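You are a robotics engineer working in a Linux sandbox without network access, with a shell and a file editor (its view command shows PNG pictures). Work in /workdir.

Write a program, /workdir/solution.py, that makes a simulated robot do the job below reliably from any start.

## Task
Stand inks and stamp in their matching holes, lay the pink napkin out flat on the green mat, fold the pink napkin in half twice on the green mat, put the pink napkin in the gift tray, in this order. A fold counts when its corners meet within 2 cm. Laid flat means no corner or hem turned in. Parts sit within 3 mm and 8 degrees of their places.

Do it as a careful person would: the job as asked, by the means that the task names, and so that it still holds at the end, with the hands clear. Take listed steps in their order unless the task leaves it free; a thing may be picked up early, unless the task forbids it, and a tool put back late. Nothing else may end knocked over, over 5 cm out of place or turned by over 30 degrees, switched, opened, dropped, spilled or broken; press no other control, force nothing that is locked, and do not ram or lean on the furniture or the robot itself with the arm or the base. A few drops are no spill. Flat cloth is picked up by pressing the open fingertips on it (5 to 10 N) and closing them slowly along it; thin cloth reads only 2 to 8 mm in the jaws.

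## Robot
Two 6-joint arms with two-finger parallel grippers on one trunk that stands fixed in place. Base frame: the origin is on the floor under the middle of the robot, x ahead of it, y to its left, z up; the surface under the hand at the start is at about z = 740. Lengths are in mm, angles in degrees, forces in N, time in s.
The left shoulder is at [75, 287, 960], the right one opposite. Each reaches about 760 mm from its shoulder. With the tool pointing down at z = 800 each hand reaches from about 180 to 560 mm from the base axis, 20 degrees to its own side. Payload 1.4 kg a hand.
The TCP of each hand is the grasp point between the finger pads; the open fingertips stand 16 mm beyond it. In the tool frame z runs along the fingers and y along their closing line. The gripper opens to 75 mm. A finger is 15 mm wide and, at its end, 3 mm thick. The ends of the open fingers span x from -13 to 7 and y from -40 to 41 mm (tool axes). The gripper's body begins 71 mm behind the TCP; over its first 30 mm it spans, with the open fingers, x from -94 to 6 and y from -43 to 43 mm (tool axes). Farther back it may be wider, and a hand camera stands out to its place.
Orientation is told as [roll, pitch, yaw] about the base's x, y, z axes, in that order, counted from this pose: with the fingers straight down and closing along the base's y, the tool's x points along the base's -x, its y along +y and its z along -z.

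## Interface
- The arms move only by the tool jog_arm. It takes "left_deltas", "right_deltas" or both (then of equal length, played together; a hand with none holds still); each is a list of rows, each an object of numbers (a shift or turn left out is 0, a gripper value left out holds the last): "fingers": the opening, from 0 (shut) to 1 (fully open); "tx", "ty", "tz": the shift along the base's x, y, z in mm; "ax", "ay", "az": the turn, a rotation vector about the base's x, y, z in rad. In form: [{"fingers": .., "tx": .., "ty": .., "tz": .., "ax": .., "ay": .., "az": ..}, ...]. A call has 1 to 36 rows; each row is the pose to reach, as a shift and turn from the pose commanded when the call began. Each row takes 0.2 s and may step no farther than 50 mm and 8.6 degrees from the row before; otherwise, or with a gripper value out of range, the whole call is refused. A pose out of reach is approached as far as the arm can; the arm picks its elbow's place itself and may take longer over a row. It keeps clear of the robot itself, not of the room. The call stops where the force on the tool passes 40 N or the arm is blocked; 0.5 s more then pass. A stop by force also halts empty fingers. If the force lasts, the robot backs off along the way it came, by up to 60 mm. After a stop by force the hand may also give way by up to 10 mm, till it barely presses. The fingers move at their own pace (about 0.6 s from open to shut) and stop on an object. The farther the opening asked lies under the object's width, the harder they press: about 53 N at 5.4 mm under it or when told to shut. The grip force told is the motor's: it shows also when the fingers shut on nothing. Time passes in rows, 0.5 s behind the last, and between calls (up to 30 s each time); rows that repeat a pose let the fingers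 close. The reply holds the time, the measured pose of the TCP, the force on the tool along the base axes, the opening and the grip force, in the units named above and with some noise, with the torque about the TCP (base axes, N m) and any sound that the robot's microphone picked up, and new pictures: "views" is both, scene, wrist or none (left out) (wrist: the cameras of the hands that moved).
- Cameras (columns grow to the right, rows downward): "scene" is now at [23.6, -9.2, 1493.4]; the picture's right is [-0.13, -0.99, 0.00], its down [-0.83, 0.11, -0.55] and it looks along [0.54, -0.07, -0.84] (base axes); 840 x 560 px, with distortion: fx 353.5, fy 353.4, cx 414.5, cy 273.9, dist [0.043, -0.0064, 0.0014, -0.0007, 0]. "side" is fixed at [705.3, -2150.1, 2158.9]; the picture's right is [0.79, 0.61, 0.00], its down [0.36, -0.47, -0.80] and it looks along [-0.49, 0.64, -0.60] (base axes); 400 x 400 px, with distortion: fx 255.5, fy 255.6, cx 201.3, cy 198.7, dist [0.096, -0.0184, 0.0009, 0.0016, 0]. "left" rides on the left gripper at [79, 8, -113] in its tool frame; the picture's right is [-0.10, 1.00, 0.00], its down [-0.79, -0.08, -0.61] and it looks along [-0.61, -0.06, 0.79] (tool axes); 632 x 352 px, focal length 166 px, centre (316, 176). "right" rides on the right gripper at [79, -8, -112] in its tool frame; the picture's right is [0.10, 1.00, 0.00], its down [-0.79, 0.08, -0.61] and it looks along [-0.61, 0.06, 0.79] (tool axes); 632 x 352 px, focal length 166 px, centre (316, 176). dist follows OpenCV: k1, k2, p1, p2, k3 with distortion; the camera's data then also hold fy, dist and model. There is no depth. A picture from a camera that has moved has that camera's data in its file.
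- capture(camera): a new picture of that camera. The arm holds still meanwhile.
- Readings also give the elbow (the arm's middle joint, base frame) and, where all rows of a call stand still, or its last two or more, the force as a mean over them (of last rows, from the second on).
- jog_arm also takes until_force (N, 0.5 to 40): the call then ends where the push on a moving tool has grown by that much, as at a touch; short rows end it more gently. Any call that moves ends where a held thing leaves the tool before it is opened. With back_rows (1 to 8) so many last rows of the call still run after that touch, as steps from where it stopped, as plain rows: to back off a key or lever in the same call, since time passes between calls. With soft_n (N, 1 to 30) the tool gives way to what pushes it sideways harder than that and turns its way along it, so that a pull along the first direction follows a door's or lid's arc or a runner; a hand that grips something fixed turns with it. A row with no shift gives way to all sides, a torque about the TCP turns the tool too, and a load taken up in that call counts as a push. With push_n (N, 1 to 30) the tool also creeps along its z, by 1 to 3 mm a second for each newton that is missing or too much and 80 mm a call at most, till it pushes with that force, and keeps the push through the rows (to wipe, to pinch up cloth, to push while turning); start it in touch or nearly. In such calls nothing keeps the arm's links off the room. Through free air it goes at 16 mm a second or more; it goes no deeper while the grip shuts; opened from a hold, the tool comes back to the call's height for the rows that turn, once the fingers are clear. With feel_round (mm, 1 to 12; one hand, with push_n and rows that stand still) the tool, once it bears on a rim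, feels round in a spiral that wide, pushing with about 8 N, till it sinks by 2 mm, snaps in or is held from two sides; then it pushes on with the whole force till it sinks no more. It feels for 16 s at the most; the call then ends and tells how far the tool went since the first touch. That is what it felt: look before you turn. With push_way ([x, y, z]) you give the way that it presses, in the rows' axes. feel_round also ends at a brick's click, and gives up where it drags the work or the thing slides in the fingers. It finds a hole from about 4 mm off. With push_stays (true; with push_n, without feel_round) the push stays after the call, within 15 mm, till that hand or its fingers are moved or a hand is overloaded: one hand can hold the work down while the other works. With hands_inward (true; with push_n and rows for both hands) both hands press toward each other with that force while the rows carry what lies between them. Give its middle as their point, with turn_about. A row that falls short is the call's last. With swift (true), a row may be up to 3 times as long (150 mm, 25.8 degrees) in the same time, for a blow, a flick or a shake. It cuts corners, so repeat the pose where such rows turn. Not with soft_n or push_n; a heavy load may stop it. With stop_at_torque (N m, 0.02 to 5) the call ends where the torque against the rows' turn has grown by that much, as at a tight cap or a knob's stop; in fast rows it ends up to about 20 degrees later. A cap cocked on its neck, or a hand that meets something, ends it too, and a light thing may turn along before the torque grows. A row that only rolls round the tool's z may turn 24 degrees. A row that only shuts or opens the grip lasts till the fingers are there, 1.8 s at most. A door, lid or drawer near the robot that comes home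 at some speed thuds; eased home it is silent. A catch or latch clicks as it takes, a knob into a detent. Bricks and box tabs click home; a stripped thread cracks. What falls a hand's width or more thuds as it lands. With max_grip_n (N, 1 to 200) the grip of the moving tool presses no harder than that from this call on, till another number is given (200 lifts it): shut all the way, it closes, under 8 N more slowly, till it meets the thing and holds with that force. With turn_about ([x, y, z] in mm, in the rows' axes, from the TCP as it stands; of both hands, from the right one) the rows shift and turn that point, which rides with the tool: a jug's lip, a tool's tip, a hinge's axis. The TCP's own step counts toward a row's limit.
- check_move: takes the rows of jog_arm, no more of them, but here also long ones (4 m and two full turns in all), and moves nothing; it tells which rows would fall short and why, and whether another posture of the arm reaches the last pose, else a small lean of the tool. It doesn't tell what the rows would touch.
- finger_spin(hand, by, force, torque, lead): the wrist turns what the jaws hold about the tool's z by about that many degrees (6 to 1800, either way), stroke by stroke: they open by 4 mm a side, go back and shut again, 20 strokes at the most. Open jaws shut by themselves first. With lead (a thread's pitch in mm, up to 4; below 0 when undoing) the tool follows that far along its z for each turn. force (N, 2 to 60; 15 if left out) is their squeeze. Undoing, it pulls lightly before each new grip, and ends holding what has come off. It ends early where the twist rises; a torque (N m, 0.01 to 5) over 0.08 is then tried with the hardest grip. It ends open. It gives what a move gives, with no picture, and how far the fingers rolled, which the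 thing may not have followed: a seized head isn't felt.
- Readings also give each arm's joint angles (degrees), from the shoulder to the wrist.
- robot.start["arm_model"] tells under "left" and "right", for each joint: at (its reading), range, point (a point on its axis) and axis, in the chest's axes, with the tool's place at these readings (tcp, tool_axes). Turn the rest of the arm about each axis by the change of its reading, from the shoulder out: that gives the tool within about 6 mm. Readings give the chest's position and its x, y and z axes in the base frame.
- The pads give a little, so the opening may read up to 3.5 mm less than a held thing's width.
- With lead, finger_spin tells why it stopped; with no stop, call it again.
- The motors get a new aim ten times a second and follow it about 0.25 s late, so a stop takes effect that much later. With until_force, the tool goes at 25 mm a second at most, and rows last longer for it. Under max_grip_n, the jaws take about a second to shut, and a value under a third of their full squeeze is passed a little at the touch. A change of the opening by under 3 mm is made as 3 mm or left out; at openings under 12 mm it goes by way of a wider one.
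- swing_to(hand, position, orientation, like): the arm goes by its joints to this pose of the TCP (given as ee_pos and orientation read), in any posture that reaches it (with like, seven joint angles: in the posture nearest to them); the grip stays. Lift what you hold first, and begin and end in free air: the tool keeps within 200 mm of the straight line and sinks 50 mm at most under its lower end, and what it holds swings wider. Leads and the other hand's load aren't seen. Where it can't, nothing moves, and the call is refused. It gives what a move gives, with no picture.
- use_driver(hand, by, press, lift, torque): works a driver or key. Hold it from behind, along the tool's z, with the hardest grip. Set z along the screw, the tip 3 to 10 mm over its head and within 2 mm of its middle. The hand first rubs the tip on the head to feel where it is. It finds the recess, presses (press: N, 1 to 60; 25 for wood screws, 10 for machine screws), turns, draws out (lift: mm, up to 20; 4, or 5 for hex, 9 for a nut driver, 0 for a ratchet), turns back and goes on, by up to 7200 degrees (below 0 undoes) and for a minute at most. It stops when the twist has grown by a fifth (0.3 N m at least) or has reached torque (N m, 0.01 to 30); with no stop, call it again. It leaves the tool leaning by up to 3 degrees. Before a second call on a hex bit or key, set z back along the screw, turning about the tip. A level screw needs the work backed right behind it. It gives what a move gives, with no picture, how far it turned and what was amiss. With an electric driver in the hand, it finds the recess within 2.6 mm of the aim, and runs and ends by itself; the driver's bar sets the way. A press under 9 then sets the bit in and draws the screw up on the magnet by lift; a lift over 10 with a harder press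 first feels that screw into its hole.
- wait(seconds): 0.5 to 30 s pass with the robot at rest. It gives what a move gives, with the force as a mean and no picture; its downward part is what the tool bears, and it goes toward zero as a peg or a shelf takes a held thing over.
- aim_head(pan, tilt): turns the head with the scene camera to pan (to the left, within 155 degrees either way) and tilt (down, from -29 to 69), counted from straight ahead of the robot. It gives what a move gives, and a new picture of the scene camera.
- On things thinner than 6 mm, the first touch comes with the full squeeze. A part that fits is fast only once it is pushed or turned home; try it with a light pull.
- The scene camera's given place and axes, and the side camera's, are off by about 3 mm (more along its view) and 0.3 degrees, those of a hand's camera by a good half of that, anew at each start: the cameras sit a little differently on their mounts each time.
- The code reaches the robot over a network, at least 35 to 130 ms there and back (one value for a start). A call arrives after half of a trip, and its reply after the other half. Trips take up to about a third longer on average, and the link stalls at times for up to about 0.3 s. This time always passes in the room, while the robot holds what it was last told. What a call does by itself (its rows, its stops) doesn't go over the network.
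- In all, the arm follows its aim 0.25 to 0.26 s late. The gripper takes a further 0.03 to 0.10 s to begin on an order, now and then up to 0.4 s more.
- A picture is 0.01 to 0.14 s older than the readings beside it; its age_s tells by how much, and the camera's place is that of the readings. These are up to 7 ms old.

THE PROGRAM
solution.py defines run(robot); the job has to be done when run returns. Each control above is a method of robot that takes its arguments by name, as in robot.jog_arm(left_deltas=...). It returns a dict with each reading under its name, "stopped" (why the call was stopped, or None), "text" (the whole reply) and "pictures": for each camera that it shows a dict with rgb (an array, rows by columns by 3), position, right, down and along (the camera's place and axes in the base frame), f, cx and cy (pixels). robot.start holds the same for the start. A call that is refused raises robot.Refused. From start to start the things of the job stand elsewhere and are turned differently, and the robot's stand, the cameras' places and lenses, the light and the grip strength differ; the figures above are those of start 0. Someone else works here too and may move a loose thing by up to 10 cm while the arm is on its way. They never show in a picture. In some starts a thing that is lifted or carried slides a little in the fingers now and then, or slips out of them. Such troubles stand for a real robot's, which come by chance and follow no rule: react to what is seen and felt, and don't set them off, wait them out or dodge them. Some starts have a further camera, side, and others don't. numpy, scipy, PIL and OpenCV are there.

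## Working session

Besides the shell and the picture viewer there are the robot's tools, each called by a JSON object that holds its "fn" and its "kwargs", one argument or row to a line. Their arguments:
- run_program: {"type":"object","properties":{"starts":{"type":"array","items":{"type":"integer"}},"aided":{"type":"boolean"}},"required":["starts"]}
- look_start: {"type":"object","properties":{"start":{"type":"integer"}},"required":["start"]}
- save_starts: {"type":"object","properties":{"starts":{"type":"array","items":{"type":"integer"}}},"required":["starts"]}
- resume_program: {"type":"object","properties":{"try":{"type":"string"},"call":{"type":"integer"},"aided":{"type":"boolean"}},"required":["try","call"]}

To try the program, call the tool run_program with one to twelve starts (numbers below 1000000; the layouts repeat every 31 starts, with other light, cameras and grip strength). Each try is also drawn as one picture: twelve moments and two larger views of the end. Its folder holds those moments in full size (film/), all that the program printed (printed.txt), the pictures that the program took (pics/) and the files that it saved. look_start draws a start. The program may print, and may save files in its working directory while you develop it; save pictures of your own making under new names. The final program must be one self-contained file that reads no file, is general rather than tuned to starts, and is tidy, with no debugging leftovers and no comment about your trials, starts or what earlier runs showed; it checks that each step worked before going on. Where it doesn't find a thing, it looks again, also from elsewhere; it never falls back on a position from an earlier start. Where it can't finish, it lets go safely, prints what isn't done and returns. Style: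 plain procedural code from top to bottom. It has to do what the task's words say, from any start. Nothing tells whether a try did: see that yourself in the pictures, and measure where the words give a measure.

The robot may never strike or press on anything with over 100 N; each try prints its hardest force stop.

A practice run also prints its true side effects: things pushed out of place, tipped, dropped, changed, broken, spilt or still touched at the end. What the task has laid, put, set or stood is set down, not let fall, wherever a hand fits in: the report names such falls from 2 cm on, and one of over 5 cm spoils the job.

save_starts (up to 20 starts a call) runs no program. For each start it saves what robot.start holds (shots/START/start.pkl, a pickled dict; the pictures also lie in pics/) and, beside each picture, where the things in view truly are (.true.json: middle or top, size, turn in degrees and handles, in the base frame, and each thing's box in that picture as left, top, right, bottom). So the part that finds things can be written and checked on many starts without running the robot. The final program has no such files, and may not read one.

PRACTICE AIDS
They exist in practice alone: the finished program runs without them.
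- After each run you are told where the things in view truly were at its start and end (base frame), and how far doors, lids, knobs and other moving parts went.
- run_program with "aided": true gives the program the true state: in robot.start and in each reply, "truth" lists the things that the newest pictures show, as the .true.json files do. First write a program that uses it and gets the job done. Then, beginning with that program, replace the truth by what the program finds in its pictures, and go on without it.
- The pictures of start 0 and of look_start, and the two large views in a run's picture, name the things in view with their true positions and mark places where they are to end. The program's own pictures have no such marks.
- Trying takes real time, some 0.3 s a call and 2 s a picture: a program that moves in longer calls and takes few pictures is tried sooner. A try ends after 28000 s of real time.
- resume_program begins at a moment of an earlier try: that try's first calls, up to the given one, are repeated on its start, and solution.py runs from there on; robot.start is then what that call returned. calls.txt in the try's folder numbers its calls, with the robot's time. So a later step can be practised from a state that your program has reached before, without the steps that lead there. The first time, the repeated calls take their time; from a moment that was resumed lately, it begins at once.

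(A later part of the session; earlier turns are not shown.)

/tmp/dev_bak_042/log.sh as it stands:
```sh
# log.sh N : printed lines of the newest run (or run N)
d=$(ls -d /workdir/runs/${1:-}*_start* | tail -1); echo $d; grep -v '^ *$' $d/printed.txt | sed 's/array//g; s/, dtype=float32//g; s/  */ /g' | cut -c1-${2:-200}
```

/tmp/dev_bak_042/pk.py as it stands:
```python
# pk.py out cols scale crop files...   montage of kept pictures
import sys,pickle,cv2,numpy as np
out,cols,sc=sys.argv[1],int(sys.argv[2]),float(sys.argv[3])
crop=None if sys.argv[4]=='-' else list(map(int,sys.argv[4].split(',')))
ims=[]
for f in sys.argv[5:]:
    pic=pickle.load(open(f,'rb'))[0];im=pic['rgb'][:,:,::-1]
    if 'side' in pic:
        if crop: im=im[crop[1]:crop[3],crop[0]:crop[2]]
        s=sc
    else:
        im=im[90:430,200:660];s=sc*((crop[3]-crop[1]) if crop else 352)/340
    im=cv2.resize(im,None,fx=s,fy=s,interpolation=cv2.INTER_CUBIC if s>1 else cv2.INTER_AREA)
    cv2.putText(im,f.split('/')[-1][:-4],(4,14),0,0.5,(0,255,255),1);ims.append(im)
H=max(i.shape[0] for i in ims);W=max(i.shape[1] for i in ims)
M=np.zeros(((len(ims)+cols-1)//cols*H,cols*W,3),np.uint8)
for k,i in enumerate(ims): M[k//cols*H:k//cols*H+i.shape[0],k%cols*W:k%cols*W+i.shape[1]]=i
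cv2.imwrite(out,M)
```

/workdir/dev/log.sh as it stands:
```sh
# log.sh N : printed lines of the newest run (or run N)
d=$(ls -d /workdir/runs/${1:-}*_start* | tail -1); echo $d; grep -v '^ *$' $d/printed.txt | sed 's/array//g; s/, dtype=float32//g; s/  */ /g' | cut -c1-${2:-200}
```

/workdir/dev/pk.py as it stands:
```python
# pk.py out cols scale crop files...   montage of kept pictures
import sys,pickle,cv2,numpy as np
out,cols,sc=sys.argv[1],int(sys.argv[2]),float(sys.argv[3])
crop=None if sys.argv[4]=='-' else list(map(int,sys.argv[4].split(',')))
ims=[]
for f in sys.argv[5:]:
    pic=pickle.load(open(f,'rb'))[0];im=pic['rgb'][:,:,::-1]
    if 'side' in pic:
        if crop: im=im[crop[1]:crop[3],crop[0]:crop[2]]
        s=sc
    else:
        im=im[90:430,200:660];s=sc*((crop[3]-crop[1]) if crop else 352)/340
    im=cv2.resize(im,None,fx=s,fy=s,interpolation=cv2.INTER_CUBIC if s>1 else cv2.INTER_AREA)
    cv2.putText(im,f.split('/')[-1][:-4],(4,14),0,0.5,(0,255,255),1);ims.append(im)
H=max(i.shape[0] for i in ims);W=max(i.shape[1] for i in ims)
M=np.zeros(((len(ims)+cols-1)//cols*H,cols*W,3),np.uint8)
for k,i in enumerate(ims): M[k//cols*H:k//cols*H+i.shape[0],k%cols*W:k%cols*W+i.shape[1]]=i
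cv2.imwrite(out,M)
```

```bash
cd /workdir; cat dev/exp49.py; for r in 076 077 078; do sh dev/log.sh $r 260 | grep -v "open 0\." | head -32; done
```

```text
def run(robot):
    S=restore(robot)
    try:
        look_for_tray(S)
        S['tag']='flat';line=look_at_napkin(S)
        fold(S,plan_first_fold(S,line),44,7,FIRST_DESCENT,6)
        release(S,opening=26,height=14);S['tag']='fold1';line=look_at_napkin(S,z=CLOTH_Z+2);judged(S,line);checkpoint(S,'once')
        if misfit(line,316,158)<20:
            fold(S,plan_second_fold(S,line),70,10,SECOND_DESCENT,2)
            release(S,opening=26,height=14);S['tag']='fold2';line=look_at_napkin(S,z=CLOTH_Z+2);judged(S,line);checkpoint(S,'twice')
    except Exception: print(traceback.format_exc())
    print(' \n'*1100)
/workdir/runs/076_start2
[385 613s r11] fold 20 [ 429.8 -132.1 -90.4] [424.8 10.5 -90. ] {'right': [136.0, 90.0, 28.0], 'left': [-136.0, 90.0, 4.0]}
[385 613s r11] before [[-157, -155, 150, 156], [153, -157, -163, 152]] [1 5 6 7] [24.0, 24.2]
[390 618s r15] centred right 159.4 156.7
[391 619s r16] centred left 156.1 157.9
[399 631s r41] pinch [('r', [566, -132, 0, 28]), ('l', [294, -132, 0, 4])] [[[-4, 0], [-1, 0]]] [1.8, 1.8]
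[399 631s r41] pinched [[-127, -136, 135, 134], [161, -149, -159, 155]] [1 5 4 7] [1.8, 1.8]
[402 637s r60] hanging [[221, 212, 230, 234], [154, -148, -166, 146]] [26 14 22 16] [1.8, 1.8]
[404 641s r72] laid [[120, 145, 146, 157], [171, -143, -162, 153]] [3 1 1 5] [1.8, 2.0]
[411 652s r91] JUDGE fold1 [315 315 18 39 333 297] rect [161 329] area 223 sides [329 159 313 156] [[104, 144, 145, 140], [176, -137, -155, 160]] [3 1 2 5]
[411 652s r91] checkpoint once
[411 652s r92] fold 7 [433.1 -58.1 4.6] [360. -59.5 -20. ] {'left': [59.0, -90.0, 22.0], 'right': [-59.0, 90.0, 22.0]}
[411 652s r92] before [[164, -151, -169, 146], [-49, -64, -63, -83]] [3 1 2 5] [25.7, 26.0]
[419 667s r103] centred left 169.0 159.2
[420 668s r104] centred right 165.5 150.0
stopped: stopped in row 3 (right hand): the held thing left the tool; the commanded pose is now the measured one
stopped: stopped in row 2 (left hand): the held thing left the tool; the commanded pose is now the measured one
stopped: stopped in row 2 (right hand): the held thing left the tool; the commanded pose is now the measured one
[439 699s r180] pinch [('l', [433, 1, -85, 22]), ('r', [430, -117, 95, 22])] [[[-2, -3], [-4, 1]], [[-1, -1], [-5, 3]], [[-4, 1], [-4, 0]]] [31.7, 30.6]
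[441 705s r184] JUDGE fold2 [299 276 12 55 308 269] rect [169 304] area 213 sides [298 164 282 156] [[226, -36, -40, 217], [60, -85, -96, 6]] [4 1 2 6]
[441 705s r184] checkpoint twice
/workdir/runs/077_start2
[382 603s r11] fold 17 [ 429.8 -132.1 -0.2] [419.8 5.5 -45. ] {'left': [136.0, -80.0, 1.0], 'right': [-136.0, 90.0, 1.0]}
[382 603s r11] before [[153, -157, -163, 152], [156, 156, -149, -157]] [1 5 6 7] [24.0, 24.2]
[389 625s r22] centred left 154.4 159.2
[390 626s r23] centred right 162.7 154.8
stopped: stopped in row 9 (left hand): the held thing left the tool; the commanded pose is now the measured one
[403 646s r58] pinch [('l', [428, 4, -80, 1]), ('r', [425, -268, 90, 1])] [[[1, 0], [3, 4]], [[-1, -2], [-1, 1]]] [1.8, 1.8]
[403 646s r58] pinched [[132, -139, -141, 131], [155, 156, -152, -158]] [1 5 5 7] [1.8, 1.8]
[406 653s r80] hanging [[226, 226, 209, 223], [160, 158, -149, -148]] [33 25 13 18] [1.8, 1.8]
[408 657s r94] laid [[136, 140, 144, 142], [155, 157, -157, -158]] [ 0 -1 1 8] [1.8, 1.8]
[415 668s r111] JUDGE fold1 [ 4 7 313 312 311 314] rect [159 319] area 220 sides [314 147 318 159] [[136, 140, 144, 142], [155, 157, -157, -158]] [ 0 -1 1 8]
[415 668s r111] checkpoint once
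[415 668s r112] fold 11 [464.1 -43.1 46.4] [360. -59.5 -20. ] {'left': [57.0, -90.0, 22.0], 'right': [-57.0, 82.0, 19.0]}
[415 668s r112] before [[156, 158, -156, -156], [-74, -78, -75, -73]] [ 0 -1 1 8] [25.5, 25.7]
NOTE 417 ['right hand out of reach, approached as far as the arm can: row 23 (row 23: the arm would meet the other arm; short by 23.0 mm and 6.0 degrees)']
NOTE 419 ['right hand out of reach, approached as far as the arm can: row 2 (row 2: the arm would meet the other arm; short by 7.0 mm and 1.0 degrees)']
[422 686s r124] JUDGE fold2 [ 4 7 313 312 311 314] rect [159 319] area 220 sides [314 148 318 159] [[223, 227, 98, 96], [164, 165, -122, -121]] [ 0 -1 1 8]
[422 686s r124] checkpoint twice
/workdir/runs/078_start2
[382 603s r6] fold 17 [ 429.8 -132.1 -0.2] [419.8 5.5 -45. ] {'left': [136.0, -80.0, 1.0], 'right': [-136.0, 90.0, 1.0]}
[382 603s r6] before [[153, -157, -163, 152], [156, 156, -149, -157]] [1 5 6 7] [24.0, 24.2]
[390 621s r19] centred left 155.6 159.4
[391 622s r20] centred right 162.9 154.9
stopped: stopped in row 9 (right hand): the held thing left the tool; the commanded pose is now the measured one
[404 643s r62] pinch [('l', [428, 4, -80, 1]), ('r', [425, -268, 90, 1])] [[[2, 0], [1, 3]], [[1, 0], [1, 0]]] [1.5, 1.5]
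[404 643s r62] pinched [[133, -139, -142, 129], [154, 156, -150, -156]] [1 5 5 7] [1.5, 1.5]
[407 649s r79] hanging [[216, 208, 204, 215], [151, 150, -150, -151]] [19 11 17 23] [1.8, 1.8]
[409 653s r92] laid [[139, 140, 143, 140], [153, 156, -157, -160]] [ 0 -1 1 8] [1.8, 1.8]
[416 664s r107] JUDGE fold1 [ 2 7 311 312 309 314] rect [159 319] area 220 sides [315 151 317 157] [[139, 140, 142, 139], [153, 156, -156, -159]] [ 0 -1 1 7]
[416 664s r107] checkpoint once
[416 664s r107] fold 22 [463.3 -42.7 45.3] [380. -59.5 -10. ] {'left': [57.0, -90.0, 36.0], 'right': [-57.0, 84.0, 12.0]}
[416 664s r107] before [[156, 159, -153, -156], [-75, -76, -77, -74]] [ 0 -1 1 7] [25.5, 25.7]
[424 680s r117] centred left 161.8 165.2
[425 681s r118] centred right 159.5 159.1
stopped: stopped in row 11 (right hand): the held thing left the tool; the commanded pose is now the measured one
[438 712s r204] pinch [('l', [422, -4, -45, 36]), ('r', [504, -83, 129, 12])] [[[-6, 2], [0, 2]], [[2, 0], [1, 2]]] [2.4, 2.6]
[438 712s r204] pinched [[122, 132, -124, -125], [-70, -67, -75, -71]] [1 1 2 9] [2.4, 2.6]
[441 719s r232] hanging [[225, 228, 205, 200], [-71, -64, -80, -73]] [22 8 20 22] [2.4, 2.9]
[443 722s r255] laid [[128, 142, 127, 125], [-66, -56, -75, -74]] [2 1 1 1] [2.4, 2.9]
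[450 733s r272] JUDGE fold2 [16 2 24 8 9 24] rect [161 163] area 159 sides [161 162 156 159] [[128, 142, 127, 125], [-66, -56, -75, -73]] [2 1 1 1]
[450 733s r272] checkpoint twice
```

```bash
cd /workdir; cat dev/t27.py; ls runs/078*/; python3 dev/pk.py /tmp/a.png 3 1.4 - runs/078*/p*_head_*.pkl
```

```text
exec(open('/workdir/dev/lib.py').read())
S0=load('/workdir/runs/045_start2/ck_twice.pkl')[0]
def box(fr,a,b,h): return resampled(from_frame(fr,oblong(a,b,h),0)[:,:2])
for mx,my in [(375,-100),(375,50),(425,-100),(425,0),(425,100),(475,-100),(475,-50),(475,50),(525,-100),(525,-50),(525,50),(525,100)]:
    S=dict(S0,mat=np.array([mx,my,0.]),model={s:np.zeros(15) for s in SIDES})
    S=with_tray(S,np.array([mx,max(my+230,200)+140,np.pi]));t=time.time()
    c,fr,h,st=plan_first_fold(S,box(np.array([mx-24,my*.6,0]),-158,158,158));L=box(fr,-20,138,158)
    print((mx,my),round(c),(fr*[1,1,57.3]).round(),[int(v[2]) for v in h.values()],[[int(carrying(S,s,fr,h[s],*g)[0]) for g in FIRST_DESCENT] for s in SIDES],'off',off_rim(S['mat'],L).max().round(),end=' | ')
    c,fr,h,st=plan_second_fold(S,L)
    if h is None: print("none");continue
    print(round(c),[int(margin(S,s,*tips_at(from_frame(st,[0,h[s][0]],736),tool(np.degrees(st[2])+h[s][1],h[s][2])))) for s in SIDES],fr*[1,1,57.3],[(int(v[1]),int(v[2])) for v in h.values()],[[int(carrying(S,s,fr,h[s],*g)[0]) for g in SECOND_DESCENT] for s in SIDES],round(time.time()-t))
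calls.txt
ck_once.pkl
ck_twice.pkl
film
film.png
p382_head_flat.pkl
p390_left_centre.pkl
p391_right_centre.pkl
p408_head_hang.pkl
p416_head_fold1.pkl
p424_left_centre.pkl
p425_right_centre.pkl
p442_head_hang.pkl
p450_head_fold2.pkl
pics
printed.txt
solution.py
```

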